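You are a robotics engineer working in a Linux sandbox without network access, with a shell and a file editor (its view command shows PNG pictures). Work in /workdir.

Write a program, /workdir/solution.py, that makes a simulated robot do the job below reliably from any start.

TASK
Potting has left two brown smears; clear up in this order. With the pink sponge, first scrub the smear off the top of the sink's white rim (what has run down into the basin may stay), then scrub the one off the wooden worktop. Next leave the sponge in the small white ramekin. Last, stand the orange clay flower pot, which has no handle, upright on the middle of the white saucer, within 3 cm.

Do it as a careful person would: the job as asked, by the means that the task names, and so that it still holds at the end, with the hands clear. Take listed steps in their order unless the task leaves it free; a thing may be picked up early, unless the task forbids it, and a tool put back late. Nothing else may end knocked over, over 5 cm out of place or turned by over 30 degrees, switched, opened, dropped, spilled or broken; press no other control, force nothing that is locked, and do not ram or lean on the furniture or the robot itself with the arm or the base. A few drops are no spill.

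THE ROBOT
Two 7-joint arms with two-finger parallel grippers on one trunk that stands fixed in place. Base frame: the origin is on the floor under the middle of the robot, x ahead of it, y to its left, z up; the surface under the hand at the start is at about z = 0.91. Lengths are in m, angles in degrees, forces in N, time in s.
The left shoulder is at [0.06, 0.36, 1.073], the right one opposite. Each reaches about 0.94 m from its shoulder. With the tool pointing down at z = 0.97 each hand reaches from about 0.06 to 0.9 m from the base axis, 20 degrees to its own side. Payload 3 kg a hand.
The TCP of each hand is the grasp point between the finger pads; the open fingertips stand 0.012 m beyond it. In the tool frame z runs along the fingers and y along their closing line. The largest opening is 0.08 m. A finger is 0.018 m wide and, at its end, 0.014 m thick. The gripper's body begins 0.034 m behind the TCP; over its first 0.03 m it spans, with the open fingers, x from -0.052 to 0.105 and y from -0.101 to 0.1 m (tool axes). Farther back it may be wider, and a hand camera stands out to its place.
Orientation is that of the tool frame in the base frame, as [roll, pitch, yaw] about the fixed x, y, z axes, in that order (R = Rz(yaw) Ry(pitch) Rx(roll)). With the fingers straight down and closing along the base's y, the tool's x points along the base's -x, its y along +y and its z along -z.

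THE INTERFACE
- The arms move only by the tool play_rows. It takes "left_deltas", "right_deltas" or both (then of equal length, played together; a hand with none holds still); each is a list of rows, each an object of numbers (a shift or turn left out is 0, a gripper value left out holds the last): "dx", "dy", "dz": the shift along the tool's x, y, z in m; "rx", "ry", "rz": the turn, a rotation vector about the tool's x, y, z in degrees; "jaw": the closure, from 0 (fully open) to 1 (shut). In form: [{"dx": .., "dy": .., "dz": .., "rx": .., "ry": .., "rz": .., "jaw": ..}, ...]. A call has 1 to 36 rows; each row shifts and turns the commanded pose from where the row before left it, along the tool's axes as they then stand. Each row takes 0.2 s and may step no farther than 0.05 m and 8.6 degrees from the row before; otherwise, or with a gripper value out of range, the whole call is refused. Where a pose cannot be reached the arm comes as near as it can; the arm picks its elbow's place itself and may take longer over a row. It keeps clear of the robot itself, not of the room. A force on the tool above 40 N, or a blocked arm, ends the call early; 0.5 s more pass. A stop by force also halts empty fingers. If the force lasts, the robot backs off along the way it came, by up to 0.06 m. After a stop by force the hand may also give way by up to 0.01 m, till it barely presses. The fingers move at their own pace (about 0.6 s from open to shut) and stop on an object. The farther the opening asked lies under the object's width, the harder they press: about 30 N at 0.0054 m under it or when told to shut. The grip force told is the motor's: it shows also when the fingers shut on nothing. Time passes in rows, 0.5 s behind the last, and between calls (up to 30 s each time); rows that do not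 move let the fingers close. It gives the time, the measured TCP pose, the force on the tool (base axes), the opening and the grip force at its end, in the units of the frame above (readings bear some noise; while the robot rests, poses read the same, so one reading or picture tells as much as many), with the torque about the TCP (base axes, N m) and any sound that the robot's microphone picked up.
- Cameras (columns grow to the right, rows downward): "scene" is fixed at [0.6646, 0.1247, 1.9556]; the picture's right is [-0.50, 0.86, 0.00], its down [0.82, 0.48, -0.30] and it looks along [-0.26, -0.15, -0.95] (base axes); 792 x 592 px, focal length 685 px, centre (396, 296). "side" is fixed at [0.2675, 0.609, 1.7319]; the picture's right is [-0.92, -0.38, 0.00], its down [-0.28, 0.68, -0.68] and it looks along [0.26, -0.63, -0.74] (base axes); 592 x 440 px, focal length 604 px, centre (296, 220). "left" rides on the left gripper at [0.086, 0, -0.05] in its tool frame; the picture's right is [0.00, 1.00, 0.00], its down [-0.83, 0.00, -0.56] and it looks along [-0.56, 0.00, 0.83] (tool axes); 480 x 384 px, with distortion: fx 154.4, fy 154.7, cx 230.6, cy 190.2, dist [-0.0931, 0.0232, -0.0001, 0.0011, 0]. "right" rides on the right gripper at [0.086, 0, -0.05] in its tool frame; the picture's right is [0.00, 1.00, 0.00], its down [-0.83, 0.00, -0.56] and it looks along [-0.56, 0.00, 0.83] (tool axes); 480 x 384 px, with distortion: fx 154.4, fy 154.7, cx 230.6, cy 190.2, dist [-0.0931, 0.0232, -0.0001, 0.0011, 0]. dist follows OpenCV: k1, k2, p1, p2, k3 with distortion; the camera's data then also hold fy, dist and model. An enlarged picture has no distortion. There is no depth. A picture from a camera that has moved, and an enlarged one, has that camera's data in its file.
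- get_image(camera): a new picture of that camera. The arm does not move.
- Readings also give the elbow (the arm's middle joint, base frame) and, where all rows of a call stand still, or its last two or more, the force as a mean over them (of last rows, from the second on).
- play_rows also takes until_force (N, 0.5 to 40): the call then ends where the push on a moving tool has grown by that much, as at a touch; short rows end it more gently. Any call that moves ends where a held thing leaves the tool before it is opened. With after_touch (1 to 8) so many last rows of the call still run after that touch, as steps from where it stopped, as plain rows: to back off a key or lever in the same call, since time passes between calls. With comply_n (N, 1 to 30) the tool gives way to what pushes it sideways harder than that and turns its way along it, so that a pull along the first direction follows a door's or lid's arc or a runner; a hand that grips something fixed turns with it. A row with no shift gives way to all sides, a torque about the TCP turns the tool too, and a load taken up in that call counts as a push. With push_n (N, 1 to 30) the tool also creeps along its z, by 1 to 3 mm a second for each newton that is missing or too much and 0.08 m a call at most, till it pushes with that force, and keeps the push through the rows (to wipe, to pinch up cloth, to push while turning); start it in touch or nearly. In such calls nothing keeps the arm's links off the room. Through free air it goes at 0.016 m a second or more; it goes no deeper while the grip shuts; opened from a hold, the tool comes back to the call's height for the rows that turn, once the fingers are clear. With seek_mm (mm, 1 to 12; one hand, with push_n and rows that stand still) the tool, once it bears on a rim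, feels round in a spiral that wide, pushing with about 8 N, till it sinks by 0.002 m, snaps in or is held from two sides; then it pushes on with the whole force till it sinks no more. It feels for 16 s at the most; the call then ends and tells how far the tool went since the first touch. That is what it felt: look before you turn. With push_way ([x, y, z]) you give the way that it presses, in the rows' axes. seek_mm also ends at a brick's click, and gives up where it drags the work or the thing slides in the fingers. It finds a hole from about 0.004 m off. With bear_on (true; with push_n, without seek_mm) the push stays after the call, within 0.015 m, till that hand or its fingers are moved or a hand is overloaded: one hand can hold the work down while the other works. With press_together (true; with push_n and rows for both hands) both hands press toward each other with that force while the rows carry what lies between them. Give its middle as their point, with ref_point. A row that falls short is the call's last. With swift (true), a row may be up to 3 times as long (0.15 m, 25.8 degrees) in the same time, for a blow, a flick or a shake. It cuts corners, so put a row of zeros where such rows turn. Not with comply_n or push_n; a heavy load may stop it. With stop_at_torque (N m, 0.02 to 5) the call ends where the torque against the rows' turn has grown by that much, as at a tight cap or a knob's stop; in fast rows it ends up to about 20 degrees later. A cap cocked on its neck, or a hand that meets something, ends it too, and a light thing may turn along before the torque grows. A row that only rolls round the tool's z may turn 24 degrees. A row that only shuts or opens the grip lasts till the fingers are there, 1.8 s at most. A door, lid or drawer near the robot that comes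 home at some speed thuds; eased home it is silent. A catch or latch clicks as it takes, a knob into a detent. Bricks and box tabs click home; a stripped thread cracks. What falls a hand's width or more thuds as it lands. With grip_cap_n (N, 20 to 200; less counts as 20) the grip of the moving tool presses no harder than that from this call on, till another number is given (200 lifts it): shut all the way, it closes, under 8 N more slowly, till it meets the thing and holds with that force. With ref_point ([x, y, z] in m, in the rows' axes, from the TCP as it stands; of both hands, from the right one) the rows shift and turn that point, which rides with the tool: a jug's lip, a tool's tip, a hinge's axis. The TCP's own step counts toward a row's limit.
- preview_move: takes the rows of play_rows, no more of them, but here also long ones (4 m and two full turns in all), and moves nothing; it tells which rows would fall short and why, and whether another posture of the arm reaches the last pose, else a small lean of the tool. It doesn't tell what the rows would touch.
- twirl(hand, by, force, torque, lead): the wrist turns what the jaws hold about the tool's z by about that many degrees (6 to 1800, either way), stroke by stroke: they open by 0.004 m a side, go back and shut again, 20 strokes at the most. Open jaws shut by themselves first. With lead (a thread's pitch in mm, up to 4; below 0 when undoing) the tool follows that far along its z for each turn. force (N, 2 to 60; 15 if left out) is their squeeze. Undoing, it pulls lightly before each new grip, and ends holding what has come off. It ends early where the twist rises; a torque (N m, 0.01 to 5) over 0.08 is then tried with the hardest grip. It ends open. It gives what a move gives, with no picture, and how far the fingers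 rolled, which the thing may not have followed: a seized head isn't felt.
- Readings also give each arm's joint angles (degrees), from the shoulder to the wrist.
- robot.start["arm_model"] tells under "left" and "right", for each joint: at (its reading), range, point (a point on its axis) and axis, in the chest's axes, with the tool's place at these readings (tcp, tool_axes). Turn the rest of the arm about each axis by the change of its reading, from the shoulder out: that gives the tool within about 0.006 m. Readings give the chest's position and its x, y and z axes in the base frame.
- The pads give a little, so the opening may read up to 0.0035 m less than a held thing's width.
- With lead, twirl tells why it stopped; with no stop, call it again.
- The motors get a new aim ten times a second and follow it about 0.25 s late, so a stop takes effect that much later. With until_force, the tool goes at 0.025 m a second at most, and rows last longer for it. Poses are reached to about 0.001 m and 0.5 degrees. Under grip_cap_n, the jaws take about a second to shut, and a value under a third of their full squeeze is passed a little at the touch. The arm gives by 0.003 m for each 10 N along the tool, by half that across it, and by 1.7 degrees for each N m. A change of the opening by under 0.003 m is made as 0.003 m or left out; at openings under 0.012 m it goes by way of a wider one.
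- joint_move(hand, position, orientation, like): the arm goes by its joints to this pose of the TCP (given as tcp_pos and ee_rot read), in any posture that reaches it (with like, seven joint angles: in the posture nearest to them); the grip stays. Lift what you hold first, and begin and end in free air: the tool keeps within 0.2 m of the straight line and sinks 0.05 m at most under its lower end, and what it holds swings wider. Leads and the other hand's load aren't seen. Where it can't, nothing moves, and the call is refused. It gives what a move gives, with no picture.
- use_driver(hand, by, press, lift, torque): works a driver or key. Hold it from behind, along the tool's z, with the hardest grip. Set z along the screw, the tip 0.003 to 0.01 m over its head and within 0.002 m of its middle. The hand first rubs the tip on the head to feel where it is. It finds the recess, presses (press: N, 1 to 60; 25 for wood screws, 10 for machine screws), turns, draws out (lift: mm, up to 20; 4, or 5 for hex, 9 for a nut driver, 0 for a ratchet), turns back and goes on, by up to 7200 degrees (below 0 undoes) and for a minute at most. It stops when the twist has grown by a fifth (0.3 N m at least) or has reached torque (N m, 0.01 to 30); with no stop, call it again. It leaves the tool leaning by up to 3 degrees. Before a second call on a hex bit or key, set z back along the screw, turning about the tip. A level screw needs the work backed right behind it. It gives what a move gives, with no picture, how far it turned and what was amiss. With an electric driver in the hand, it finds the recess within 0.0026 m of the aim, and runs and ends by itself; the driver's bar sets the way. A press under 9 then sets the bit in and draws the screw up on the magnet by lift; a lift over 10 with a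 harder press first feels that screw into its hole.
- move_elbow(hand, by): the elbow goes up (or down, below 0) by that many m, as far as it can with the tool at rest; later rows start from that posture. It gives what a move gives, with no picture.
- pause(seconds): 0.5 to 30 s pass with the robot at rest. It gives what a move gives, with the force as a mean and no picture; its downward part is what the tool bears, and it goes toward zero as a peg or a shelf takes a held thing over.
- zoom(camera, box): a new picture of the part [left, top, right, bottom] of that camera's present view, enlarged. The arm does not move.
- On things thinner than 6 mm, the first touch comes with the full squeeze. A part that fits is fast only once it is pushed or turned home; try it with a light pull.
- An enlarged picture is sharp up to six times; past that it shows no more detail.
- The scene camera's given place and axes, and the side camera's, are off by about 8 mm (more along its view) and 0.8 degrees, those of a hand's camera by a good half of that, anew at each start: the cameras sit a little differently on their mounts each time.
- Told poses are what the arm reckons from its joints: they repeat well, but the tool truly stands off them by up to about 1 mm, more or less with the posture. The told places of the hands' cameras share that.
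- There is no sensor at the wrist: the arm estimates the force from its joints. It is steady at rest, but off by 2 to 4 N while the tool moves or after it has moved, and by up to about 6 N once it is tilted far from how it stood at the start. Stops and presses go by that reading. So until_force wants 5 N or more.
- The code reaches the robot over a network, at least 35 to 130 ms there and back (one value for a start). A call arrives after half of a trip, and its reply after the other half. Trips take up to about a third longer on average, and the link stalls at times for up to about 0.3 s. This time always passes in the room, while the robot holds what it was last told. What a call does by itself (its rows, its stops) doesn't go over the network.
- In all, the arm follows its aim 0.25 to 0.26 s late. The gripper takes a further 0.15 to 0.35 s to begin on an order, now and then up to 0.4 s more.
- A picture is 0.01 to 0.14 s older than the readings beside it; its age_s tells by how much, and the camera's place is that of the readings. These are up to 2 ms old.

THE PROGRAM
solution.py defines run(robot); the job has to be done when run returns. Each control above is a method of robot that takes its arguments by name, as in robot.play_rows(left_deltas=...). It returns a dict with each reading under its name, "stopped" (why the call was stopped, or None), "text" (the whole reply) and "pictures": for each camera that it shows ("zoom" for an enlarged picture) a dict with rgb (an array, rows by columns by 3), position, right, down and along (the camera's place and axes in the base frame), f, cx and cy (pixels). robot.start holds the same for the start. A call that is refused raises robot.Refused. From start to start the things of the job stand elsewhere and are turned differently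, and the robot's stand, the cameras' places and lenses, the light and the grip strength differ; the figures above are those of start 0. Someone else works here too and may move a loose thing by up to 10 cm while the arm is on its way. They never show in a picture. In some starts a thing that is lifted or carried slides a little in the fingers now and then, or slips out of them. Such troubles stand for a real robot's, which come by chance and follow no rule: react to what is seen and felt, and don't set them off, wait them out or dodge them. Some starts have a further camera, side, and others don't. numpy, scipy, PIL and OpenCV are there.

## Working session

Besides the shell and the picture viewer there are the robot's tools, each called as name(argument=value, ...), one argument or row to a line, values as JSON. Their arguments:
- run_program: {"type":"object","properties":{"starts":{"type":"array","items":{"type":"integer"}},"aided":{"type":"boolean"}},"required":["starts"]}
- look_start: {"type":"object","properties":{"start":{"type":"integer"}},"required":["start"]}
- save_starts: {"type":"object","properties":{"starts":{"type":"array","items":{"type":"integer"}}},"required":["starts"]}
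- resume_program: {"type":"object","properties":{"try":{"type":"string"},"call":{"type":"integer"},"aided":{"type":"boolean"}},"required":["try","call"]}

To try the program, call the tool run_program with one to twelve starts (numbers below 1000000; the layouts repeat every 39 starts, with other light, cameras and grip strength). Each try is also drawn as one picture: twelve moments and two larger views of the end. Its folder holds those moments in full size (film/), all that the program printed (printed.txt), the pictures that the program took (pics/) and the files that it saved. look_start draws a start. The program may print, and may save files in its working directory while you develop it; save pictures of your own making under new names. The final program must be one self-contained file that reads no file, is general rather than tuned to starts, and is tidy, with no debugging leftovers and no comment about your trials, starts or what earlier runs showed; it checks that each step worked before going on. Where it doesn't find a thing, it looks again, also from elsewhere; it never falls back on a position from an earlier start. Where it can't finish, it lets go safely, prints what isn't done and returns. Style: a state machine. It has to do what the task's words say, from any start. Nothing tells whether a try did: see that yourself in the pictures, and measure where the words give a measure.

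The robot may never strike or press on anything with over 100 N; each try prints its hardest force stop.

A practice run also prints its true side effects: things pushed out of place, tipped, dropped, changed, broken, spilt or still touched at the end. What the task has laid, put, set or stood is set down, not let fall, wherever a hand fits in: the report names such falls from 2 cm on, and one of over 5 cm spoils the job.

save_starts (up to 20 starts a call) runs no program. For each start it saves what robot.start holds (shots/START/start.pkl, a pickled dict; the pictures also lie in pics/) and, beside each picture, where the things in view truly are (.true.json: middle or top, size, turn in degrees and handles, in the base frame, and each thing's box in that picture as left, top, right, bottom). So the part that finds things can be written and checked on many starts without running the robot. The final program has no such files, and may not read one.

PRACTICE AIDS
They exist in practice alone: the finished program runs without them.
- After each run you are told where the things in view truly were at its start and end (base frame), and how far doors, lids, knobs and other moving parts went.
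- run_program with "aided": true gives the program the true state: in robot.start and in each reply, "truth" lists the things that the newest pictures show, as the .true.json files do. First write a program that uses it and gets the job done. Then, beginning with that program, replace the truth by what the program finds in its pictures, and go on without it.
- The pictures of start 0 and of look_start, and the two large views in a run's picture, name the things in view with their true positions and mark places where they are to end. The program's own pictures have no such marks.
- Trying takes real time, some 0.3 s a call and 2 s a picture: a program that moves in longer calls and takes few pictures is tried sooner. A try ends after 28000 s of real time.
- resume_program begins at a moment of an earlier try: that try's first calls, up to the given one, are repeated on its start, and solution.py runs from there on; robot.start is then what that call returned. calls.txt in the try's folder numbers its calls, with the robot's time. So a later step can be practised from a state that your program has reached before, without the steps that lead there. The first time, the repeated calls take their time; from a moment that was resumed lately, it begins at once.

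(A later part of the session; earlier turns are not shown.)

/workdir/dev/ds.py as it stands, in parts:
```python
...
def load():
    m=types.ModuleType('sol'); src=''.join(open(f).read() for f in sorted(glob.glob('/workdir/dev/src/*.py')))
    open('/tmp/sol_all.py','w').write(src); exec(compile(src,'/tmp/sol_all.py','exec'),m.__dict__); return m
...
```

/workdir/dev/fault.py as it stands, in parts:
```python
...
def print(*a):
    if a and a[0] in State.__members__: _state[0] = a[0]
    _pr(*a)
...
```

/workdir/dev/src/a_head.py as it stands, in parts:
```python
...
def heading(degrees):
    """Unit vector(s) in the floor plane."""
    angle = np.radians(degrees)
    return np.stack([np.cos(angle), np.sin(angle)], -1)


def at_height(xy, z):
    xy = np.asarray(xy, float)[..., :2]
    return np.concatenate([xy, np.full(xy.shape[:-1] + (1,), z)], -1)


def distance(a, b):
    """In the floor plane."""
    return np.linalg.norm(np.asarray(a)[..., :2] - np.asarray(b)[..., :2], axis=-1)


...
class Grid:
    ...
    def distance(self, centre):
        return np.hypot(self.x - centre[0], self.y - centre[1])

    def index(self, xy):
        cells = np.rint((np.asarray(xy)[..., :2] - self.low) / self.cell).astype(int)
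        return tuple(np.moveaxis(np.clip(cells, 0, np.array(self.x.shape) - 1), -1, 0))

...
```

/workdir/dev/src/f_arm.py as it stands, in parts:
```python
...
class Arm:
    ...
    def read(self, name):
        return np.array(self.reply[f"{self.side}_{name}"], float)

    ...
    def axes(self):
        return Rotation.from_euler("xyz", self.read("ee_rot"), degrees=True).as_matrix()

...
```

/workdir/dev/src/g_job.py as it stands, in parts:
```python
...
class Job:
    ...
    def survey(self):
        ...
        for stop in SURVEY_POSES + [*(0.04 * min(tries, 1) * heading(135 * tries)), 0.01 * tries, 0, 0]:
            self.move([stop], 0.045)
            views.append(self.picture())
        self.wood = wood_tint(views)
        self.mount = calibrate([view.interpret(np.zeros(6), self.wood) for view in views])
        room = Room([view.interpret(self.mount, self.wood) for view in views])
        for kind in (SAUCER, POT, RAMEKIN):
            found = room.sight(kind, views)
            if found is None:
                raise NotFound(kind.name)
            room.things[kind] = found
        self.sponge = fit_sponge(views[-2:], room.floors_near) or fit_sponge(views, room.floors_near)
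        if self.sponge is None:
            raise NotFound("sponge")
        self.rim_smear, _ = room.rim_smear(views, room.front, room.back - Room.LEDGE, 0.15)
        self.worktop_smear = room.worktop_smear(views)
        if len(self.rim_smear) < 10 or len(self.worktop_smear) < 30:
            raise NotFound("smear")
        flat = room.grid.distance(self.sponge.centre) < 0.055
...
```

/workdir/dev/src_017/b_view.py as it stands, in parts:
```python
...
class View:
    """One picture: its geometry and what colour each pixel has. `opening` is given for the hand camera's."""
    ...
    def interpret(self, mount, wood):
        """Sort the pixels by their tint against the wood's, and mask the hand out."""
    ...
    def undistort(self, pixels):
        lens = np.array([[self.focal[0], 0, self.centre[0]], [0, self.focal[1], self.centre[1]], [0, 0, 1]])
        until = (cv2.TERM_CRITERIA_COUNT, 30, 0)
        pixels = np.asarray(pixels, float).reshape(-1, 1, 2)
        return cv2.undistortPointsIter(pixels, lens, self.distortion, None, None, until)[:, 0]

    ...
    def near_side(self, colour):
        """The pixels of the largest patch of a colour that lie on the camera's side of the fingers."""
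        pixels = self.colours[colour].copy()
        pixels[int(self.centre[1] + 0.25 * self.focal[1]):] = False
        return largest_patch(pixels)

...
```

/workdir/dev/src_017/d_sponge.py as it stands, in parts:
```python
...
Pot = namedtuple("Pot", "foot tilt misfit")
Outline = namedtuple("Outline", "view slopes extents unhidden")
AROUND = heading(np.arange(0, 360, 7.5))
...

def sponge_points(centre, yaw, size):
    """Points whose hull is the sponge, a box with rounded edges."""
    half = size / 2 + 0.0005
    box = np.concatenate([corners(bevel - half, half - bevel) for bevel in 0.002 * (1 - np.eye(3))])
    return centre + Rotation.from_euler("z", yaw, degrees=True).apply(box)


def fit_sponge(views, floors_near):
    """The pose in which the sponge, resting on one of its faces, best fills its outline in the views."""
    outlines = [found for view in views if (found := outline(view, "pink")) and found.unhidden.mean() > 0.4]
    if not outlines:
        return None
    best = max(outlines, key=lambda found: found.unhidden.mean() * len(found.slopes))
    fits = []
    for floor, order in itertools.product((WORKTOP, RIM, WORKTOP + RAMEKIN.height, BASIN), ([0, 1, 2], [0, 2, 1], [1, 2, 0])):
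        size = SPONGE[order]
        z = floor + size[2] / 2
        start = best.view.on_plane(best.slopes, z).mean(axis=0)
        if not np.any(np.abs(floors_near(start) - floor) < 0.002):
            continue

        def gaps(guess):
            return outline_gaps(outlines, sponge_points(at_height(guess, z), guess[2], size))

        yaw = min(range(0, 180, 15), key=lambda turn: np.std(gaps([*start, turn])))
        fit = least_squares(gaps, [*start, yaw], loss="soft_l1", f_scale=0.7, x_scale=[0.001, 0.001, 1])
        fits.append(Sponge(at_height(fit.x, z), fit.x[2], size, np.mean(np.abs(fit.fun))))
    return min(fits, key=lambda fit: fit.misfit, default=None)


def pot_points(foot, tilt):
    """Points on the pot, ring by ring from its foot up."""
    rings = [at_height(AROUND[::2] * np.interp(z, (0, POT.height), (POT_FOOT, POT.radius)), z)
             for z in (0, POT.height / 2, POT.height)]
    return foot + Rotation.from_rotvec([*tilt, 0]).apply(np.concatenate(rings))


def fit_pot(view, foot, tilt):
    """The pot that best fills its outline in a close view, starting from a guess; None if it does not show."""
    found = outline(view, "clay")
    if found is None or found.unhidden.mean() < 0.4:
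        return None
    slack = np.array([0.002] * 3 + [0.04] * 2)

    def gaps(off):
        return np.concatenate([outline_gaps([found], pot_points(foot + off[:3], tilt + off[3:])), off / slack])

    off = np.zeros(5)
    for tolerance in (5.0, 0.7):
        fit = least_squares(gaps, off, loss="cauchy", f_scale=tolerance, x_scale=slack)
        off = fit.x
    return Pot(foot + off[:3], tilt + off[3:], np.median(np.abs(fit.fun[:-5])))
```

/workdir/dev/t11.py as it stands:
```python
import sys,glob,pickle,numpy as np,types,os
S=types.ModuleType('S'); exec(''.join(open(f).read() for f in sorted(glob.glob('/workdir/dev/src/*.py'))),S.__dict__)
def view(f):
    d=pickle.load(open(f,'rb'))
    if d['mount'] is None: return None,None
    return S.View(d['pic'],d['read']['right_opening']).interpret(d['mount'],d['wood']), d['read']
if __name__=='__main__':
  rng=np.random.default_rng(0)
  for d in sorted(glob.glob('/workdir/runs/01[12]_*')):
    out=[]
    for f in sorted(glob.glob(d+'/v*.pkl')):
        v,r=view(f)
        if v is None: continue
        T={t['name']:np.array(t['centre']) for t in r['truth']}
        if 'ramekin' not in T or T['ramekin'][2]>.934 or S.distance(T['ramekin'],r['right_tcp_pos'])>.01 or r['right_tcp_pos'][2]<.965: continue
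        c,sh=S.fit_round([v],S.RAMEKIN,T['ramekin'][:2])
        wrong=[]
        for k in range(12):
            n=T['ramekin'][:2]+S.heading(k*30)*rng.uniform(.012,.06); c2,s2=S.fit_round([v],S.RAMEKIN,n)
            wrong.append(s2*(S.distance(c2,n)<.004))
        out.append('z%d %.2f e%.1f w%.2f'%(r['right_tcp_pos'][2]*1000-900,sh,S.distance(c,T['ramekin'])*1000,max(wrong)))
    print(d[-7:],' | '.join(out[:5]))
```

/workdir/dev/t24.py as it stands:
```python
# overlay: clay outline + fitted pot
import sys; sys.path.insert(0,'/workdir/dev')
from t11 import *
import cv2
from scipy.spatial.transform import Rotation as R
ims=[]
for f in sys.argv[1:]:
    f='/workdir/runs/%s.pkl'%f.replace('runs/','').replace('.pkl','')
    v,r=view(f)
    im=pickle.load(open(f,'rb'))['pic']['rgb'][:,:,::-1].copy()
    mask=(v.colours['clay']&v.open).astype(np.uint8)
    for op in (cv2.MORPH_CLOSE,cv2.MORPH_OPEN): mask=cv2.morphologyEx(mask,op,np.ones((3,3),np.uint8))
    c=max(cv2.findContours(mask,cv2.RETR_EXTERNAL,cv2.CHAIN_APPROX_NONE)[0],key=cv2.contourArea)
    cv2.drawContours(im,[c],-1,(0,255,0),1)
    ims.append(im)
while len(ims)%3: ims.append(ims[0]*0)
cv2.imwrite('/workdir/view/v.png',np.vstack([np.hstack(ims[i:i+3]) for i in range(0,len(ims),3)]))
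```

View /workdir/view/v.png

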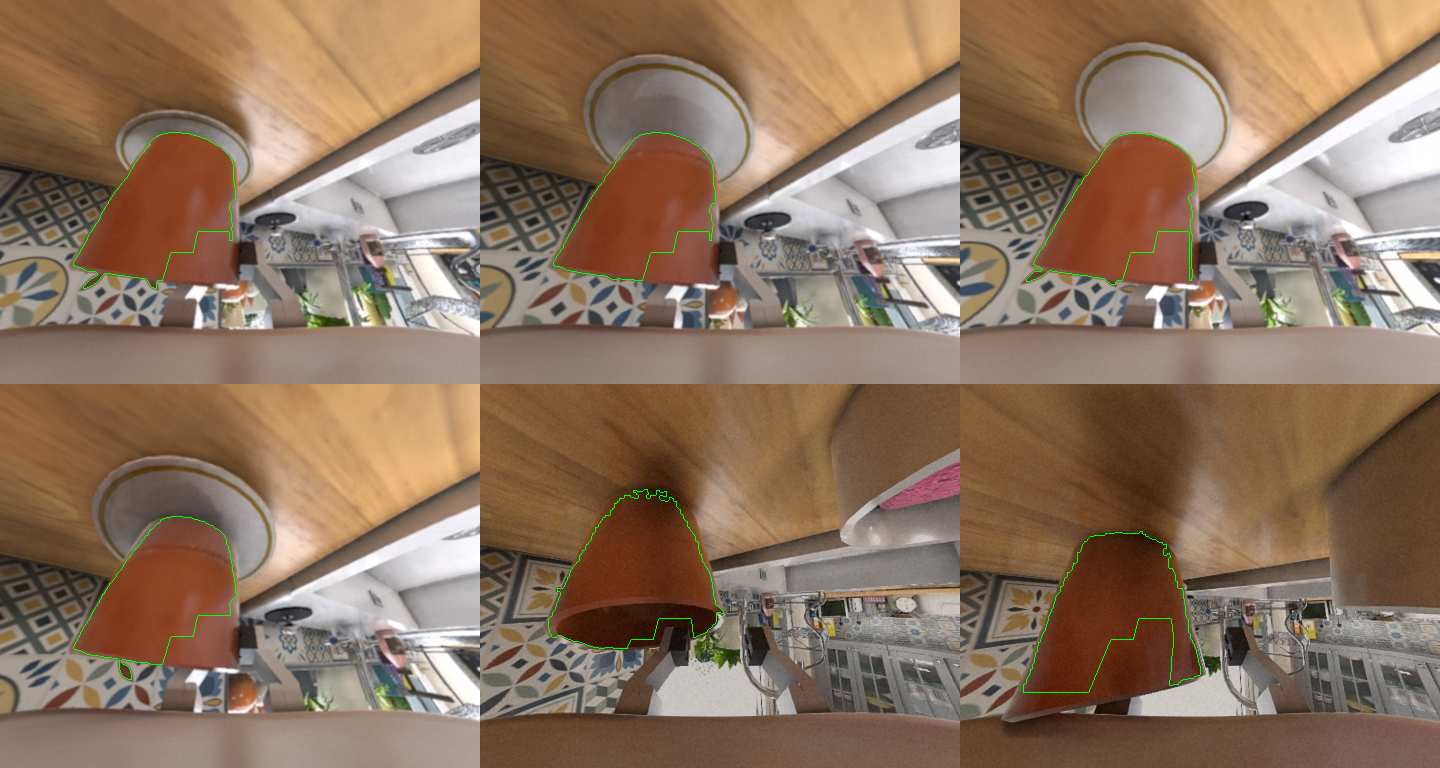

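```bash
cd /workdir; cat > dev/t25.py <<'E'
# held-pot fits: error against truth and overlap, for mask clean-up sizes
import sys; sys.path.insert(0,'/workdir/dev')
from t11 import *
import cv2
from scipy.spatial.transform import Rotation as R
from multiprocessing import Pool
def outline_k(k):
    def outline(view, colour):
        mask = (view.colours[colour] & view.open).astype(np.uint8)
        mask = cv2.morphologyEx(mask, cv2.MORPH_CLOSE, np.ones((3, 3), np.uint8))
        mask = cv2.morphologyEx(mask, cv2.MORPH_OPEN, np.ones((k, k), np.uint8) if k==3 else cv2.getStructuringElement(cv2.MORPH_ELLIPSE,(k,k)))
        contour = max(cv2.findContours(mask, cv2.RETR_EXTERNAL, cv2.CHAIN_APPROX_NONE)[0], key=cv2.contourArea, default=None)
        pixels = contour[:, 0]
        inner = cv2.erode(view.open.astype(np.uint8), np.ones((5, 5), np.uint8))[pixels[:, 1], pixels[:, 0]] > 0
        slopes = view.undistort(pixels); reach = slopes @ S.AROUND.T
        return S.Outline(view, slopes, reach.max(axis=0), inner[reach.argmax(axis=0)])
    return outline
def one(d):
    out=[]; ref=None; prev={}
    for f in sorted(glob.glob(d+'/v*.pkl')):
        r=pickle.load(open(f,'rb'))['read']; op=r['right_opening']
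        if r['right_grip_force']<.7 or not .001<op<.012: ref=None; prev={}; continue
        t=[t for t in r.get('truth') or [] if t['name']=='flower pot']
        if not t: continue
        v,_=view(f); c=np.array(t[0]['centre']); A=R.from_euler('xyz',r['right_ee_rot'],degrees=True).as_matrix(); P=np.array(r['right_tcp_pos'])
        px=v.near_side('clay'); ct=(c-P)@A
        if ref is None: ref=(px,ct)
        row=[(px&ref[0]).sum()/(px|ref[0]).sum(), np.linalg.norm(ct-ref[1])*1000]
        for k in (3,7,11):
            S.outline=outline_k(k)
            if k in prev:
                foot,_,lip=(P+prev[k]@A.T).reshape(3,-1,3).mean(1); g=(foot,np.cross((0,0,1),lip-foot)[:2]/.08)
            else: g=(c-[0,0,.04],np.zeros(2))
            p=S.fit_pot(v,*g); pts=S.pot_points(p.foot,p.tilt); new=(pts-P)@A
            row+=[np.linalg.norm(pts.mean(0)-c)*1000, np.degrees(np.linalg.norm(p.tilt))-t[0].get('tilt',0), np.abs(new-prev.get(k,new)).max()*1000]
            prev[k]=new
        out.append((f[-22:-4],row))
    return out
if __name__=='__main__':
    res=sum(Pool(8).map(one,sys.argv[1:]),[]); M=np.array([r for _,r in res]); np.set_printoptions(precision=2,suppress=True,linewidth=200)
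    print(len(M)); 
    for q in (50,90,99,100): print(q,np.percentile(np.abs(M[:,2:]),q,axis=0))
    still=M[:,1]<2.5
    print('overlap still',np.percentile(M[still,0],[0,1,5,25,50])); print('moved',M[~still][:,:2].round(2).tolist())
    for n,r in res:
        if max(r[7],r[10])>4: print(n,np.round(r,2))
E
python3 dev/t25.py runs/015_* runs/016_* runs/018_*
```

```text
multiprocessing.pool.RemoteTraceback: 
"""
Traceback (most recent call last):
  File "/workdir/dev/t25.py", line 34, in one
    p=S.fit_pot(v,*g); pts=S.pot_points(p.foot,p.tilt); new=(pts-P)@A
                                        ^^^^^^
AttributeError: 'NoneType' object has no attribute 'foot'
"""

The above exception was the direct cause of the following exception:

Traceback (most recent call last):
  File "/workdir/dev/t25.py", line 40, in <module>
    res=sum(Pool(8).map(one,sys.argv[1:]),[]); M=np.array([r for _,r in res]); np.set_printoptions(precision=2,suppress=True,linewidth=200)
            ~~~~~~~~~~~^^^^^^^^^^^^^^^^^^
AttributeError: 'NoneType' object has no attribute 'foot'
```

```bash
cd /workdir; sed -i 's/p=S.fit_pot(v,\*g); pts/p=S.fit_pot(v,*g) or (print("none",f,k) or S.Pot(*g,9)); pts/' dev/t25.py; python3 dev/t25.py runs/015_* runs/016_* runs/018_*
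```

```text
none runs/015_start8/v024.pkl 3
197
50 [2.4  1.15 1.   2.57 1.15 1.03 2.64 1.23 1.08]
90 [4.18 2.93 7.03 4.79 4.42 4.49 4.75 3.62 3.7 ]
99 [ 7.45  5.57 11.61 15.38 17.47 14.1  15.76  8.27 13.34]
100 [12.83  9.22 19.2  15.94 18.79 22.11 15.99  8.87 17.98]
overlap still [0.93 0.94 0.95 0.96 0.97]
moved [[0.91, 5.72], [0.92, 5.54], [0.92, 6.26], [0.91, 7.53], [0.92, 7.42], [0.92, 8.0], [0.94, 2.54], [0.93, 6.84], [0.94, 7.36], [0.94, 6.88], [0.94, 7.32], [0.94, 7.65]]
s/015_start13/v029 [ 0.96  0.7   5.14  0.77  8.07  6.9   4.72 11.27  3.67 -0.9   8.81]
s/015_start13/v030 [ 0.96  0.62  1.55 -1.22  8.5   1.94  0.1  10.62  2.11 -0.14  9.99]
s/015_start14/v067 [ 0.91  5.72  2.69  0.35  9.53  4.78 18.77 22.11  3.12  1.32  9.54]
s/015_start24/v029 [ 0.91  7.53  1.72  1.21 19.2   1.9   0.93 18.91  2.13  0.69 17.98]
s/015_start26/v029 [0.97 1.06 2.07 0.13 3.69 2.17 0.1  3.53 2.46 0.75 4.5 ]
s/015_start34/v025 [ 0.95  0.73  1.09  0.04  2.26  2.22 -1.07  4.02  1.13 -1.86  1.36]
s/015_start34/v026 [ 0.95  0.63  1.85 -1.35  3.49  2.45 -1.02  0.62  2.7   0.83  5.25]
s/016_start12/v024 [ 0.97  0.4   3.84  4.67  7.44  2.05  0.21  3.44  2.36  8.87 14.78]
s/016_start12/v025 [ 0.97  0.8   3.21  1.09  7.24  3.38  1.2   3.46  6.89  7.68 13.28]
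s/016_start14/v029 [ 0.96  1.09  1.73 -0.85  1.56  2.98  6.24  4.16  2.42 -0.22  2.62]
s/016_start17/v024 [ 0.96  0.63  3.3   0.24  4.91  3.25 -1.16  4.57  3.55  0.67  6.7 ]
s/016_start18/v024 [ 0.97  0.98  3.    0.18  4.08  3.12  1.26  5.03  3.26 -0.26  3.05]
s/016_start22/v024 [ 0.95  1.48  2.64  5.56  7.61  2.09 -0.86  3.44  2.15  0.19  4.28]
s/016_start23/v026 [0.96 0.42 2.74 0.09 5.16 2.92 0.55 5.52 3.19 0.57 4.26]
s/016_start25/v034 [0.97 1.22 2.95 2.71 6.22 2.99 1.04 4.62 3.35 2.23 5.88]
ns/016_start3/v024 [ 0.93  6.84  2.03 -0.68  8.66  2.21 -0.49  8.79  2.15 -1.05  8.48]
s/016_start30/v012 [ 0.97  0.87  2.18 -0.62  1.18  1.54  4.27 11.55  1.69 -0.85  1.23]
s/016_start30/v038 [ 0.98  0.99  2.13 -1.05  1.93  4.41  6.57 12.75  2.48 -0.52  2.69]
ns/016_start5/v024 [ 0.98  0.81  1.61 -0.84  3.5   1.95 -0.44  4.66  2.32 -0.04  5.01]
s/018_start10/v041 [ 0.98  0.58  2.26  3.29  0.65  3.   -2.23  8.46  4.04 -3.92  0.6 ]
s/018_start10/v043 [ 0.97  0.83  2.33 -2.15  0.85  2.74 -1.68 10.35  4.97  3.67  1.39]
s/018_start35/v036 [ 0.98  1.24  1.39 -1.33  2.26  3.12 -2.03  5.59  2.69 -2.34  1.12]
s/018_start35/v039 [ 0.98  0.67  1.77 -2.68  1.59  3.9   7.04  1.87  4.07  6.08  4.46]
s/018_start35/v041 [ 0.98  1.26  2.33 -2.37  0.98  2.78  2.58  4.44  3.08  2.63  3.65]
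ns/018_start4/v042 [ 0.96  1.06  2.28  2.37  6.95  2.36 -1.84  4.9   2.73 -2.07  1.23]
ns/018_start4/v045 [0.96 0.49 1.9  0.05 1.46 2.02 0.47 0.77 2.51 1.09 6.94]
ns/018_start4/v051 [ 0.96  0.75  5.31 -1.17  7.65  4.13 -1.24 11.14  2.43  1.96  0.56]
ns/018_start4/v052 [ 0.95  0.41  1.92 -1.33  7.05  2.09 -1.05  6.23  2.36 -0.37  1.27]
ns/018_start4/v054 [ 0.97  1.11  1.65  0.92  1.3   4.5   3.99 13.9   2.47  1.47  1.67]
ns/018_start7/v024 [0.98 1.85 2.57 0.04 1.52 1.32 0.67 2.17 1.28 0.62 7.36]
ns/018_start9/v029 [0.94 7.32 2.59 0.12 9.03 2.71 0.34 9.45 2.73 0.4  9.24]
```

```bash
cd /workdir; cat > dev/t26.py <<'E'
# held/standing pot fits: contour-based variants
import sys; sys.path.insert(0,'/workdir/dev')
from t11 import *
import cv2
from scipy.spatial.transform import Rotation as R
from scipy.spatial import ConvexHull
from scipy.optimize import least_squares
from multiprocessing import Pool
def edge(view,k):
    mask = (view.colours['clay'] & view.open).astype(np.uint8)
    mask = cv2.morphologyEx(mask, cv2.MORPH_CLOSE, np.ones((3, 3), np.uint8))
    mask = cv2.morphologyEx(mask, cv2.MORPH_OPEN, np.ones((k, k), np.uint8) if k==3 else cv2.getStructuringElement(cv2.MORPH_ELLIPSE,(k,k)))
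    contour = max(cv2.findContours(mask, cv2.RETR_EXTERNAL, cv2.CHAIN_APPROX_NONE)[0], key=cv2.contourArea, default=None)
    pixels = contour[:, 0]
    inner = cv2.erode(view.open.astype(np.uint8), np.ones((5, 5), np.uint8))[pixels[:, 1], pixels[:, 0]] > 0
    return view.undistort(pixels[inner][::3])
def mk(k,tols,prior):
  def fit_pot(view,foot,tilt):
    e=edge(view,k); slack=np.array([.002]*3+[.04]*2)
    def gaps(off):
        pts=S.pot_points(foot+off[:3],tilt+off[3:])
        sides=ConvexHull(view.slopes(pts)).equations
        depth=(pts.mean(0)-view.position)@view.axes[2]
        return np.concatenate([1000*depth*(e@sides[:,:2].T+sides[:,2]).max(axis=1), prior*off/slack])
    off=np.zeros(5)
    for tol in tols:
        fit=least_squares(gaps,off,loss='cauchy',f_scale=tol,x_scale=slack); off=fit.x
    return S.Pot(foot+off[:3],tilt+off[3:],np.median(np.abs(fit.fun[:-5])))
  return fit_pot
V={'old':S.fit_pot,'a':mk(3,(5,.7),1),'b':mk(3,(3,.5),.5),'c':mk(7,(3,.5),1),'d':mk(3,(3,1),2)}
def one(d):
    out=[]; ref=None; prev={}
    for f in sorted(glob.glob(d+'/v*.pkl')):
        r=pickle.load(open(f,'rb'))['read']; op=r['right_opening']
        if r['right_grip_force']<.7 or not .001<op<.012: ref=None; prev={}; continue
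        t=[t for t in r.get('truth') or [] if t['name']=='flower pot']
        if not t: continue
        v,_=view(f); c=np.array(t[0]['centre']); A=R.from_euler('xyz',r['right_ee_rot'],degrees=True).as_matrix(); P=np.array(r['right_tcp_pos'])
        ct=(c-P)@A
        row=[0, 0 if ref is None else np.linalg.norm(ct-ref)*1000]; ref=ct
        for k,fn in V.items():
            if k in prev:
                foot,_,lip=(P+prev[k]@A.T).reshape(3,-1,3).mean(1); g=(foot,np.cross((0,0,1),lip-foot)[:2]/.08)
            else: g=(c-[0,0,.04],np.zeros(2))
            p=fn(v,*g) or S.Pot(*g,9); pts=S.pot_points(p.foot,p.tilt); new=(pts-P)@A
            row+=[np.linalg.norm(pts.mean(0)-c)*1000, np.degrees(np.linalg.norm(p.tilt))-t[0].get('tilt',0), np.abs(new-prev.get(k,new)).max()*1000]
            prev[k]=new
        out.append((f[-22:-4],row))
    return out
if __name__=='__main__':
    res=sum(Pool(8).map(one,sys.argv[1:]),[]); M=np.array([r for _,r in res]); np.set_printoptions(precision=1,suppress=True,linewidth=200)
    still=M[:,1]<2.5; print(len(M),list(V)); 
    for q in (50,90,97,100): print(q,np.percentile(np.abs(M[still,2:]),q,axis=0))
    print(M[~still,1:])
    for n,r in res:
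        if r[1]<2.5 and r[7]>4: print(n,np.round(r,2))
E
python3 dev/t26.py runs/015_* runs/016_* runs/017_* runs/018_*
```

```text
225 ['old', 'a', 'b', 'c', 'd']
50 [2.4 1.1 0.9 2.2 1.  0.8 2.4 1.1 1.  2.3 1.1 0.9 2.3 1.1 0.7]
90 [4.1 2.9 5.  4.1 2.7 2.4 4.2 2.6 3.1 3.8 2.7 2.9 3.7 2.7 2.2]
97 [5.8 4.6 8.3 5.8 3.3 5.  6.  3.6 5.3 5.9 3.5 5.1 5.5 3.3 4.6]
100 [12.8  9.2 13.3  8.2  4.   8.9  8.4  4.2  9.7  7.6  4.3  9.7  6.6  3.8  8.9]
[[ 5.7  2.7  0.4  9.5  2.3 -1.3  8.6  2.5 -1.4  8.7  2.6 -1.1  8.9  2.  -1.3  8.6]
 [ 7.5  1.7  1.2 19.2  3.2  1.3 18.1  3.3  1.5 18.2  3.4  1.4 17.1  3.1  1.3 17.6]
 [ 6.8  2.  -0.7  8.7  1.9 -1.8  7.8  2.  -1.8  8.1  1.9 -2.   7.4  1.8 -1.7  7.2]
 [31.9  1.8  0.9 58.7  1.7  2.4 60.   1.8  2.4 59.9  1.6  1.9 59.3  1.7  2.3 59.9]
 [ 2.8  0.8 -0.4 16.1  1.4  2.7 15.9  0.3  1.4 16.7  0.3  1.2 16.5  1.5  2.5 16. ]
 [ 7.3  2.6  0.1  9.   2.5 -0.4  9.2  2.5 -0.4  9.   2.3 -0.6  8.9  2.4 -0.7  9.1]]
s/015_start26/v029 [ 0.   1.1  2.1  0.1  3.7  2.2 -0.5  4.1  2.2 -0.3  4.2  2.3 -0.2  4.6  2.1 -0.6  4. ]
s/016_start17/v024 [ 0.   0.6  3.3  0.2  4.9  2.8 -1.   5.   2.9 -1.1  5.3  3.  -0.9  5.5  2.7 -0.8  4.8]
s/016_start18/v024 [0.  1.  3.  0.2 4.1 3.1 0.7 5.3 3.1 0.7 5.7 3.  0.5 4.9 2.9 0.6 4.7]
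s/016_start22/v024 [ 0.   1.5  2.6  5.6  7.6  2.   0.2  6.3  2.1  0.2  6.5  2.   0.3  6.1  1.9 -0.   5.7]
s/016_start23/v026 [ 0.   0.4  2.7  0.1  5.2  3.  -1.   4.8  3.  -1.   5.1  3.1 -0.7  5.4  3.  -1.1  4.5]
s/016_start25/v034 [0.  1.2 3.  2.7 6.2 3.  0.9 4.7 3.1 0.9 5.2 3.  0.8 5.  2.9 0.9 4.6]
s/016_start27/v026 [ 0.   0.6  2.2  0.5  0.6  8.2 -0.7  6.4  8.4 -0.7  6.7  2.3 -0.7  1.3  2.1 -0.9  0.5]
ns/016_start3/v025 [ 0.   0.6  1.7 -1.1  0.7  5.8  0.5  5.9  6.   1.1  6.6  6.1  1.1  6.4  5.4 -0.   4.8]
ns/016_start5/v024 [ 0.   0.8  1.6 -0.8  3.5  2.5 -0.6  5.   2.6 -0.5  5.5  2.5 -0.5  5.7  1.9 -1.1  3.3]
s/017_start29/v029 [ 0.   0.6  1.6 -0.3  4.7  2.  -0.3  4.2  2.  -0.3  4.4  2.2 -0.1  4.2  1.9 -0.4  3.7]
s/017_start31/v040 [ 0.   0.7  3.3  0.6  5.6  3.  -0.6  5.   3.  -0.5  5.2  2.7 -1.1  4.5  2.9 -0.7  4.7]
s/017_start32/v029 [ 0.   0.5  3.8 -1.6  4.4  3.  -0.8  5.   3.2 -0.9  5.2  2.8 -1.1  4.5  2.9 -0.8  4.8]
s/017_start33/v026 [0.  1.2 1.5 0.1 8.8 1.2 3.4 8.9 1.3 3.6 9.7 1.3 3.5 9.8 1.2 3.1 8.9]
```

```bash
cd /workdir; cat dev/t14.py | head -40; grep -n "outline\|unhidden\|misfit" dev/src/g_job.py; ls dev/t*.py | xargs grep -l fit_sponge
```

```text
import sys; sys.path.insert(0,'/workdir/dev')
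from t11 import *
for d in sorted(glob.glob('/workdir/runs/%s_*'%sys.argv[1])):
  out=[]
  for f in sorted(glob.glob(d+'/v*.pkl'))[18:]:
    v,r=view(f); T={t['name']:t for t in r['truth']}; p=T.get('flower pot')
    if not p or S.distance(p['centre'],r['right_tcp_pos'])>.06 or r['right_tcp_pos'][2]>1.04: continue
    foot=np.array(p['centre'])-[0,0,.04]
    q=S.fit_pot(v,foot,np.zeros(2))
    if q is None: out.append('None'); continue
    c=S.pot_points(q[0],q[1]).mean(0)
    out.append('%s z%d t%d/%.0f e%s m%.1f'%(f[-7:-4],r['right_tcp_pos'][2]*1000-900,p['tilt'],np.degrees(np.linalg.norm(q[1])),np.round((c-p['centre'])*1000).astype(int),q[2]))
  print(d[-7:],' | '.join(out[-9:]))
351:            seen = outline(self.look(), "pink")
352:            gaps = seen and outline_gaps([seen], sponge_points(*sponge[:3]))
354:            if seen is None or len(gaps) and np.median(np.abs(gaps)) > 3 + 2 * sponge.misfit:
506:        seen = outline(view, "pink")
569:            self.dbg = seen and (seen.foot, seen.foot - pot.foot, np.degrees(seen.tilt), seen.misfit)
570:            if seen and seen.misfit < 1.2 and np.degrees(distance(seen.tilt, pot.tilt)) > 7:
574:            if seen is None or distance(seen.foot, pot.foot) > 0.01 or seen.misfit > 2.5:
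594:        self.dbg = (self.arm.to_tool(pot.foot), np.degrees(pot.tilt), pot.misfit)
672:    return abs(sponge.centre[2] - WORKTOP - SPONGE[2] / 2) < 0.002 and sponge.misfit < 1.8
dev/t10.py
dev/t8.py
```

```bash
cd /workdir; mkdir -p dev/alt; cp dev/src/d_sponge.py dev/alt/d_old.py; python3 - <<'E'
s=open('/workdir/dev/src/d_sponge.py').read()
i=s.index('Outline = namedtuple'); j=s.index('def sponge_points')
s=s[:i]+'''# The edge of a patch as slopes: all of it, and the part where the thing truly ends and is not hidden.
Outline = namedtuple("Outline", "view slopes ends")


def outline(view, colour):
    """The outline of the largest patch of a colour; None if there is none, or it is mostly hidden."""
    mask = (view.colours[colour] & view.open).astype(np.uint8)
    for operation in (cv2.MORPH_CLOSE, cv2.MORPH_OPEN):
        mask = cv2.morphologyEx(mask, operation, np.ones((3, 3), np.uint8))
    contour = max(cv2.findContours(mask, cv2.RETR_EXTERNAL, cv2.CHAIN_APPROX_NONE)[0], key=cv2.contourArea, default=None)
    if contour is None or cv2.contourArea(contour) < 40:
        return None
    pixels = contour[::1 + len(contour) // 150, 0]
    unhidden = cv2.erode(view.open.astype(np.uint8), np.ones((5, 5), np.uint8))[pixels[:, 1], pixels[:, 0]] > 0
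    slopes = view.undistort(pixels)
    return Outline(view, slopes, slopes[unhidden]) if unhidden.mean() > 0.3 else None


def outline_gaps(found, points):
    """How far (mm) each point of an outline lies outside the hull of the points."""
    sides = ConvexHull(found.view.slopes(points), qhull_options="QJ").equations
    depth = (points.mean(axis=0) - found.view.position) @ found.view.axes[2]
    return 1000 * depth * (found.ends @ sides[:, :2].T + sides[:, 2]).max(axis=1)


'''+s[j:]
s=s.replace('''if (found := outline(view, "pink")) and found.unhidden.mean() > 0.4]''','''if (found := outline(view, "pink")) and len(found.ends) > 0.5 * len(found.slopes)]''')
s=s.replace('''key=lambda found: found.unhidden.mean() * len(found.slopes))''','''key=lambda found: len(found.ends) / len(found.slopes) * np.ptp(found.slopes, axis=0).min())''')
s=s.replace('''            return outline_gaps(outlines, sponge_points(at_height(guess, z), guess[2], size))
''','''            points = sponge_points(at_height(guess, z), guess[2], size)
            return np.concatenate([outline_gaps(found, points) for found in outlines])
''')
s=s.replace("AROUND[::2] *","heading(np.arange(0, 360, 15)) *")
s=s.replace('''    if found is None or found.unhidden.mean() < 0.4:
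        return None
    slack = np.array([0.002] * 3 + [0.04] * 2)''','''    if found is None:
        return None
    slack = np.array([0.001] * 3 + [0.02] * 2)''')
s=s.replace("outline_gaps([found], pot_points","outline_gaps(found, pot_points").replace("in (5.0, 0.7):","in (3.0, 1.0):")
open('/workdir/dev/alt/d_new.py','w').write(s)
E
cat > dev/t27.py <<'E'
import sys,glob,pickle,types,re,numpy as np
from multiprocessing import Pool
def mod(d):
    S=types.ModuleType('S'); fs=sorted(glob.glob('/workdir/dev/src/*.py'))
    exec('from scipy.spatial import ConvexHull\n'+''.join(open(d if 'd_sponge' in f else f).read() for f in fs),S.__dict__); return S
O,N=mod('/workdir/dev/alt/d_old.py'),mod('/workdir/dev/alt/d_new.py')
def view(f):
    d=pickle.load(open(f,'rb'))
    if d['mount'] is None: return None,None
    return O.View(d['pic'],d['read']['right_opening']).interpret(d['mount'],d['wood']), d['read']
def one(d):
    out=[]; state=None; n=0
    for l in open(d+'/log.txt'):
        m=re.match(r' *[\d.]+ ([A-Z_]+)$',l)
        if m: state=m[1]; n=0
        m=re.match(r' *pic (\d+)',l)
        if not m or state not in('TAKE_SPONGE','TAKE_POT'): continue
        f=d+'/v%03d.pkl'%int(m[1]); v,r=view(f); T={t['name']:t for t in r['truth']}; z=r['right_tcp_pos'][2]
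        if r['right_grip_force']>.7: continue
        if state=='TAKE_SPONGE' and 'pink sponge' in T:
            c=np.array(T['pink sponge']['centre']); row=[z]
            for S in (O,N):
                s=S.fit_sponge([v],lambda xy: np.array([.91,.93,.955]) if c[2]>.926 else np.array([.91]))
                row+=[np.linalg.norm(s.centre-c)*1000,s.yaw%180,s.misfit,s.size[2]*1000] if s else [np.nan]*4
            out.append(('s' if z>1 else 'sn',f[5:-4],row))
        if state=='TAKE_POT' and 'flower pot' in T and O.distance(T['flower pot']['centre'],r['right_tcp_pos'])<.065 and z<1.03:
            c=np.array(T['flower pot']['centre']); t=T['flower pot'].get('tilt',0); row=[z,t]
            for S in (O,N):
                p=S.fit_pot(v,np.array([c[0]-.0006*t,c[1],.91]),np.zeros(2))
                row+=[np.linalg.norm(S.pot_points(p.foot,p.tilt).mean(0)-c)*1000,np.degrees(np.linalg.norm(p.tilt))-t,p.misfit] if p else [np.nan]*3
            out.append(('pt' if t>5 else 'p1' if z>1 else 'p2',f[5:-4],row))
    return out
if __name__=='__main__':
    res=sum(Pool(8).map(one,sys.argv[1:]),[]); np.set_printoptions(precision=2,suppress=True,linewidth=200)
    for k in ('s','sn','p1','p2'):
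        M=np.array([r for kk,_,r in res if kk==k])
        if k[0]=='s': M[:,6]=(M[:,6]-M[:,2]+90)%180-90; M[:,2]=0
        print(k,len(M),np.isnan(M).sum(0))
        for q in (50,90,97,100): print(' ',q,np.nanpercentile(np.abs(M),q,axis=0))
    for k,n,r in res:
        if k=='pt' or k=='s' and not(max(r[1],r[5])<3 and max(r[3],r[7])<1.5): print(k,n,np.round(r,2))
E
python3 dev/t27.py runs/015_* runs/016_* runs/017_* runs/018_*
```

```text
s 80 [0 0 0 0 0 0 0 0 0]
  50 [ 1.04  1.36  0.    0.32 25.    1.51  0.22  0.63 25.  ]
  90 [ 1.04  1.89  0.    0.4  25.    2.07  0.43  0.72 25.  ]
  97 [ 1.04  2.37  0.    0.48 25.    2.49  0.55  0.81 25.  ]
  100 [ 1.08  3.47  0.    0.54 25.    3.48  0.65  0.86 25.  ]
sn 128 [0 0 0 0 0 0 0 0 0]
  50 [ 0.96  1.27  0.    0.73 25.    1.32  0.18  0.66 25.  ]
  90 [ 0.97  1.86  0.    0.93 25.    2.02  0.52  0.89 25.  ]
  97 [ 0.97  2.15  0.    1.06 25.    2.6   2.66  2.54 25.  ]
  100 [ 0.99  3.1   0.    2.23 25.   70.33 83.88  6.06 46.  ]
p1 37 [0 0 0 0 0 0 0 0]
  50 [1.01 0.   0.88 0.69 0.44 2.38 0.81 1.03]
  90 [1.01 0.   1.49 1.57 0.58 4.12 1.91 1.26]
  97 [1.01 0.   1.93 1.85 0.65 5.52 2.12 1.34]
  100 [1.01 0.   3.86 1.94 0.71 5.78 2.21 1.4 ]
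p2 37 [0 0 0 0 0 0 0 0]
  50 [0.98 0.   1.97 3.3  0.45 1.2  1.26 0.81]
  90 [0.98 0.   3.39 4.71 0.71 2.44 2.48 0.98]
  97 [0.98 0.   3.98 5.03 0.92 3.98 3.06 1.19]
  100 [0.98 0.   5.39 5.39 1.12 5.82 3.85 1.4 ]
pt 017_start35/v027 [ 1.01 18.    1.57  1.98  0.38  3.83  1.18  1.25]
pt 017_start35/v029 [ 1.01 18.    1.63  1.81  0.44  4.61  1.1   0.99]
pt 017_start35/v031 [ 1.01 18.    1.71  1.48  0.24  4.11  1.18  1.09]
pt 017_start35/v033 [ 1.01 18.    1.94  1.97  0.34  3.76  0.89  1.08]
pt 017_start35/v035 [ 1.01 18.    1.79  1.66  0.43  4.63  1.06  1.09]
pt 017_start35/v037 [ 1.01 18.    1.65  1.72  0.42  4.04  0.96  0.95]
pt 017_start35/v039 [ 1.01 18.    1.51  1.66  0.22  3.09  0.58  1.12]
s 018_start1/v007 [ 1.04  3.47 89.55  0.3  25.    3.48 89.71  0.65 25.  ]
pt 018_start1/v035 [ 1.01 21.    5.02  4.51  0.68  6.53  1.99  1.16]
pt 018_start1/v036 [ 1.02 21.    5.87  0.42  0.43  6.93 -5.44  1.13]
pt 018_start1/v037 [ 0.98 21.    6.35 -4.75  0.48  6.12  1.2   0.52]
pt 018_start10/v035 [ 1.01 24.    7.05  9.32  1.16 10.1   8.68  1.35]
pt 018_start10/v036 [ 1.01 24.    4.23 -5.06  0.56  5.53  3.44  0.92]
pt 018_start10/v037 [ 1.02 24.    4.17  2.43  0.52  6.55  3.15  0.99]
pt 018_start10/v038 [ 0.99 24.    4.24  0.41  0.52  3.17 -2.58  0.98]
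pt 018_start2/v038 [1.01 9.   1.68 1.91 0.51 4.86 3.13 1.7 ]
pt 018_start2/v040 [ 1.01 23.    2.17  3.26  0.47  6.97  5.98  1.46]
pt 018_start2/v041 [ 1.01 23.    2.64  1.83  0.64  5.41  3.1   0.94]
pt 018_start2/v042 [ 0.98 23.    4.48 -5.33  0.55  3.15 -3.76  0.78]
pt 018_start2/v043 [ 1.02 23.    2.99  4.56  0.65  7.84  5.6   1.32]
pt 018_start2/v044 [ 1.01 23.    3.13  1.14  0.7   5.96  3.41  0.99]
pt 018_start2/v045 [ 0.98 23.    4.66 -6.08  0.32  3.51 -4.17  0.71]
pt 018_start2/v046 [ 1.02 23.    1.61  2.21  0.54  4.53  3.06  1.39]
pt 018_start28/v039 [ 1.02 14.    2.19  3.1   0.28  2.43 -3.02  0.52]
pt 018_start28/v040 [ 1.02 14.    2.61 -2.36  0.46  1.74 -0.02  0.74]
pt 018_start28/v041 [ 0.99 14.    0.84  1.92  0.34  0.39  1.92  0.55]
pt 018_start35/v032 [ 1.01 19.    1.03  0.7   0.35  3.48  0.95  1.24]
pt 018_start35/v033 [ 1.02 19.    2.84  0.77  0.62  2.91  0.77  0.84]
pt 018_start35/v034 [ 0.99 19.    1.9  -2.89  0.24  0.91 -2.9   0.5 ]
pt 018_start4/v034 [ 1.01 19.    8.64  5.57  0.82 10.97  6.29  1.39]
pt 018_start4/v035 [ 1.01 19.    3.9  -9.    0.55  6.33  1.11  1.31]
pt 018_start4/v036 [ 1.02 19.    6.02  4.45  1.14  4.64  0.5   1.05]
pt 018_start4/v037 [ 0.98 19.    2.78 -2.4   0.68  1.63  6.72  0.99]
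pt 018_start6/v031 [ 1.02 12.    3.57 -2.99  0.46  3.07 -2.31  0.78]
pt 018_start6/v032 [ 1.02 12.    2.64 -3.01  0.39  2.57 -2.18  0.85]
pt 018_start6/v033 [ 0.99 12.    3.83  6.65  0.53  2.89  4.58  0.63]
pt 018_start6/v034 [ 1.02 12.    1.74  0.15  0.44  3.79  0.35  0.93]
pt 018_start6/v035 [ 0.99 12.    3.13  2.14  0.62  2.7  -0.42  0.58]
pt 018_start6/v036 [ 1.01 11.    6.67 -1.4   0.4   6.41 -0.26  0.74]
```

```bash
cd /workdir; for px in 0.5 1.0 1.5; do sed "s|return 1000 \* depth \* (found.ends @ sides\[:, :2\].T + sides\[:, 2\]).max(axis=1)|return 1000 * depth * ((found.ends @ sides[:, :2].T + sides[:, 2]).max(axis=1) + $px / found.view.focal[0])|" dev/alt/d_new.py > /tmp/d_$px.py; sed "s|/workdir/dev/alt/d_new.py|/tmp/d_$px.py|" dev/t27.py > /tmp/t27.py; echo == $px; python3 /tmp/t27.py runs/016_* runs/018_* | grep -v "^pt\|^s 0"; done; python3 dev/t24.py 016_start12/v021 016_start18/v021 016_start3/v021 016_start5/v021 018_start35/v021 018_start2/v040
```

```text
== 0.5
s 38 [0 0 0 0 0 0 0 0 0]
  50 [ 1.04  1.32  0.    0.31 25.    1.49  0.21  1.01 25.  ]
  90 [ 1.04  1.63  0.    0.39 25.    1.97  0.38  1.11 25.  ]
  97 [ 1.04  1.74  0.    0.45 25.    2.07  0.44  1.14 25.  ]
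  100 [ 1.04  3.47  0.    0.51 25.    3.55  0.67  1.15 25.  ]
sn 60 [0 0 0 0 0 0 0 0 0]
  50 [ 0.95  1.32  0.    0.78 25.    1.27  0.13  0.63 25.  ]
  90 [ 0.97  1.92  0.    0.95 25.    1.93  0.38  0.76 25.  ]
  97 [ 0.97  2.07  0.    1.05 25.    2.06  0.82  0.8  25.  ]
  100 [ 0.97  2.15  0.    1.26 25.    2.14  0.97  1.53 25.  ]
p1 25 [0 0 0 0 0 0 0 0]
  50 [1.01 0.   0.97 0.72 0.44 2.26 0.8  1.02]
  90 [1.01 0.   1.48 1.46 0.62 4.3  1.96 1.38]
  97 [1.01 0.   2.44 1.87 0.67 4.74 1.98 1.46]
  100 [1.01 0.   3.86 1.94 0.71 4.84 2.   1.51]
p2 25 [0 0 0 0 0 0 0 0]
  50 [0.98 0.   2.14 3.37 0.47 1.04 1.13 0.82]
  90 [0.98 0.   3.37 4.73 0.72 2.03 2.5  1.01]
  97 [0.98 0.   3.76 4.94 0.98 2.66 2.93 1.18]
  100 [0.98 0.   4.   5.04 1.12 4.15 3.16 1.28]
== 1.0
s 38 [0 0 0 0 0 0 0 0 0]
  50 [ 1.04  1.32  0.    0.31 25.    1.68  0.22  1.42 25.  ]
  90 [ 1.04  1.63  0.    0.39 25.    2.29  0.43  1.52 25.  ]
  97 [ 1.04  1.74  0.    0.45 25.    2.49  0.54  1.58 25.  ]
  100 [ 1.04  3.47  0.    0.51 25.    3.74  0.56  1.61 25.  ]
sn 60 [0 0 0 0 0 0 0 0 0]
  50 [ 0.95  1.32  0.    0.78 25.    1.25  0.15  0.66 25.  ]
  90 [ 0.97  1.92  0.    0.95 25.    1.88  0.43  0.81 25.  ]
  97 [ 0.97  2.07  0.    1.05 25.    1.96  0.88  0.85 25.  ]
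  100 [ 0.97  2.15  0.    1.26 25.    2.14  1.01  1.43 25.  ]
p1 25 [0 0 0 0 0 0 0 0]
  50 [1.01 0.   0.97 0.72 0.44 1.85 0.82 1.03]
  90 [1.01 0.   1.48 1.46 0.62 3.75 1.94 1.37]
  97 [1.01 0.   2.44 1.87 0.67 4.11 2.04 1.51]
  100 [1.01 0.   3.86 1.94 0.71 4.47 2.09 1.63]
p2 25 [0 0 0 0 0 0 0 0]
  50 [0.98 0.   2.14 3.37 0.47 1.2  1.28 0.86]
  90 [0.98 0.   3.37 4.73 0.72 1.88 2.62 1.04]
  97 [0.98 0.   3.76 4.94 0.98 2.64 3.09 1.17]
  100 [0.98 0.   4.   5.04 1.12 4.28 3.26 1.17]
== 1.5
s 38 [0 0 0 0 0 0 0 0 0]
  50 [ 1.04  1.32  0.    0.31 25.    1.99  0.22  1.84 25.  ]
  90 [ 1.04  1.63  0.    0.39 25.    2.74  0.46  1.93 25.  ]
  97 [ 1.04  1.74  0.    0.45 25.    2.94  0.51  2.04 25.  ]
  100 [ 1.04  3.47  0.    0.51 25.    4.01  0.69  2.06 25.  ]
sn 60 [0 0 0 0 0 0 0 0 0]
  50 [ 0.95  1.32  0.    0.78 25.    1.22  0.14  0.76 25.  ]
  90 [ 0.97  1.92  0.    0.95 25.    1.95  0.66  1.14 25.  ]
  97 [ 0.97  2.07  0.    1.05 25.    2.08  0.9   1.18 25.  ]
  100 [  0.97   2.15   0.     1.26  25.   201.27   0.93   1.38  46.  ]
p1 25 [0 0 0 0 0 0 0 0]
  50 [1.01 0.   0.97 0.72 0.44 1.99 0.88 1.01]
  90 [1.01 0.   1.48 1.46 0.62 2.86 1.97 1.22]
  97 [1.01 0.   2.44 1.87 0.67 3.63 2.2  1.45]
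  100 [1.01 0.   3.86 1.94 0.71 4.74 2.3  1.45]
p2 25 [0 0 0 0 0 0 0 0]
  50 [0.98 0.   2.14 3.37 0.47 1.51 1.51 0.83]
  90 [0.98 0.   3.37 4.73 0.72 2.2  2.68 1.08]
  97 [0.98 0.   3.76 4.94 0.98 2.9  3.08 1.15]
  100 [0.98 0.   4.   5.04 1.12 4.41 3.41 1.2 ]
```

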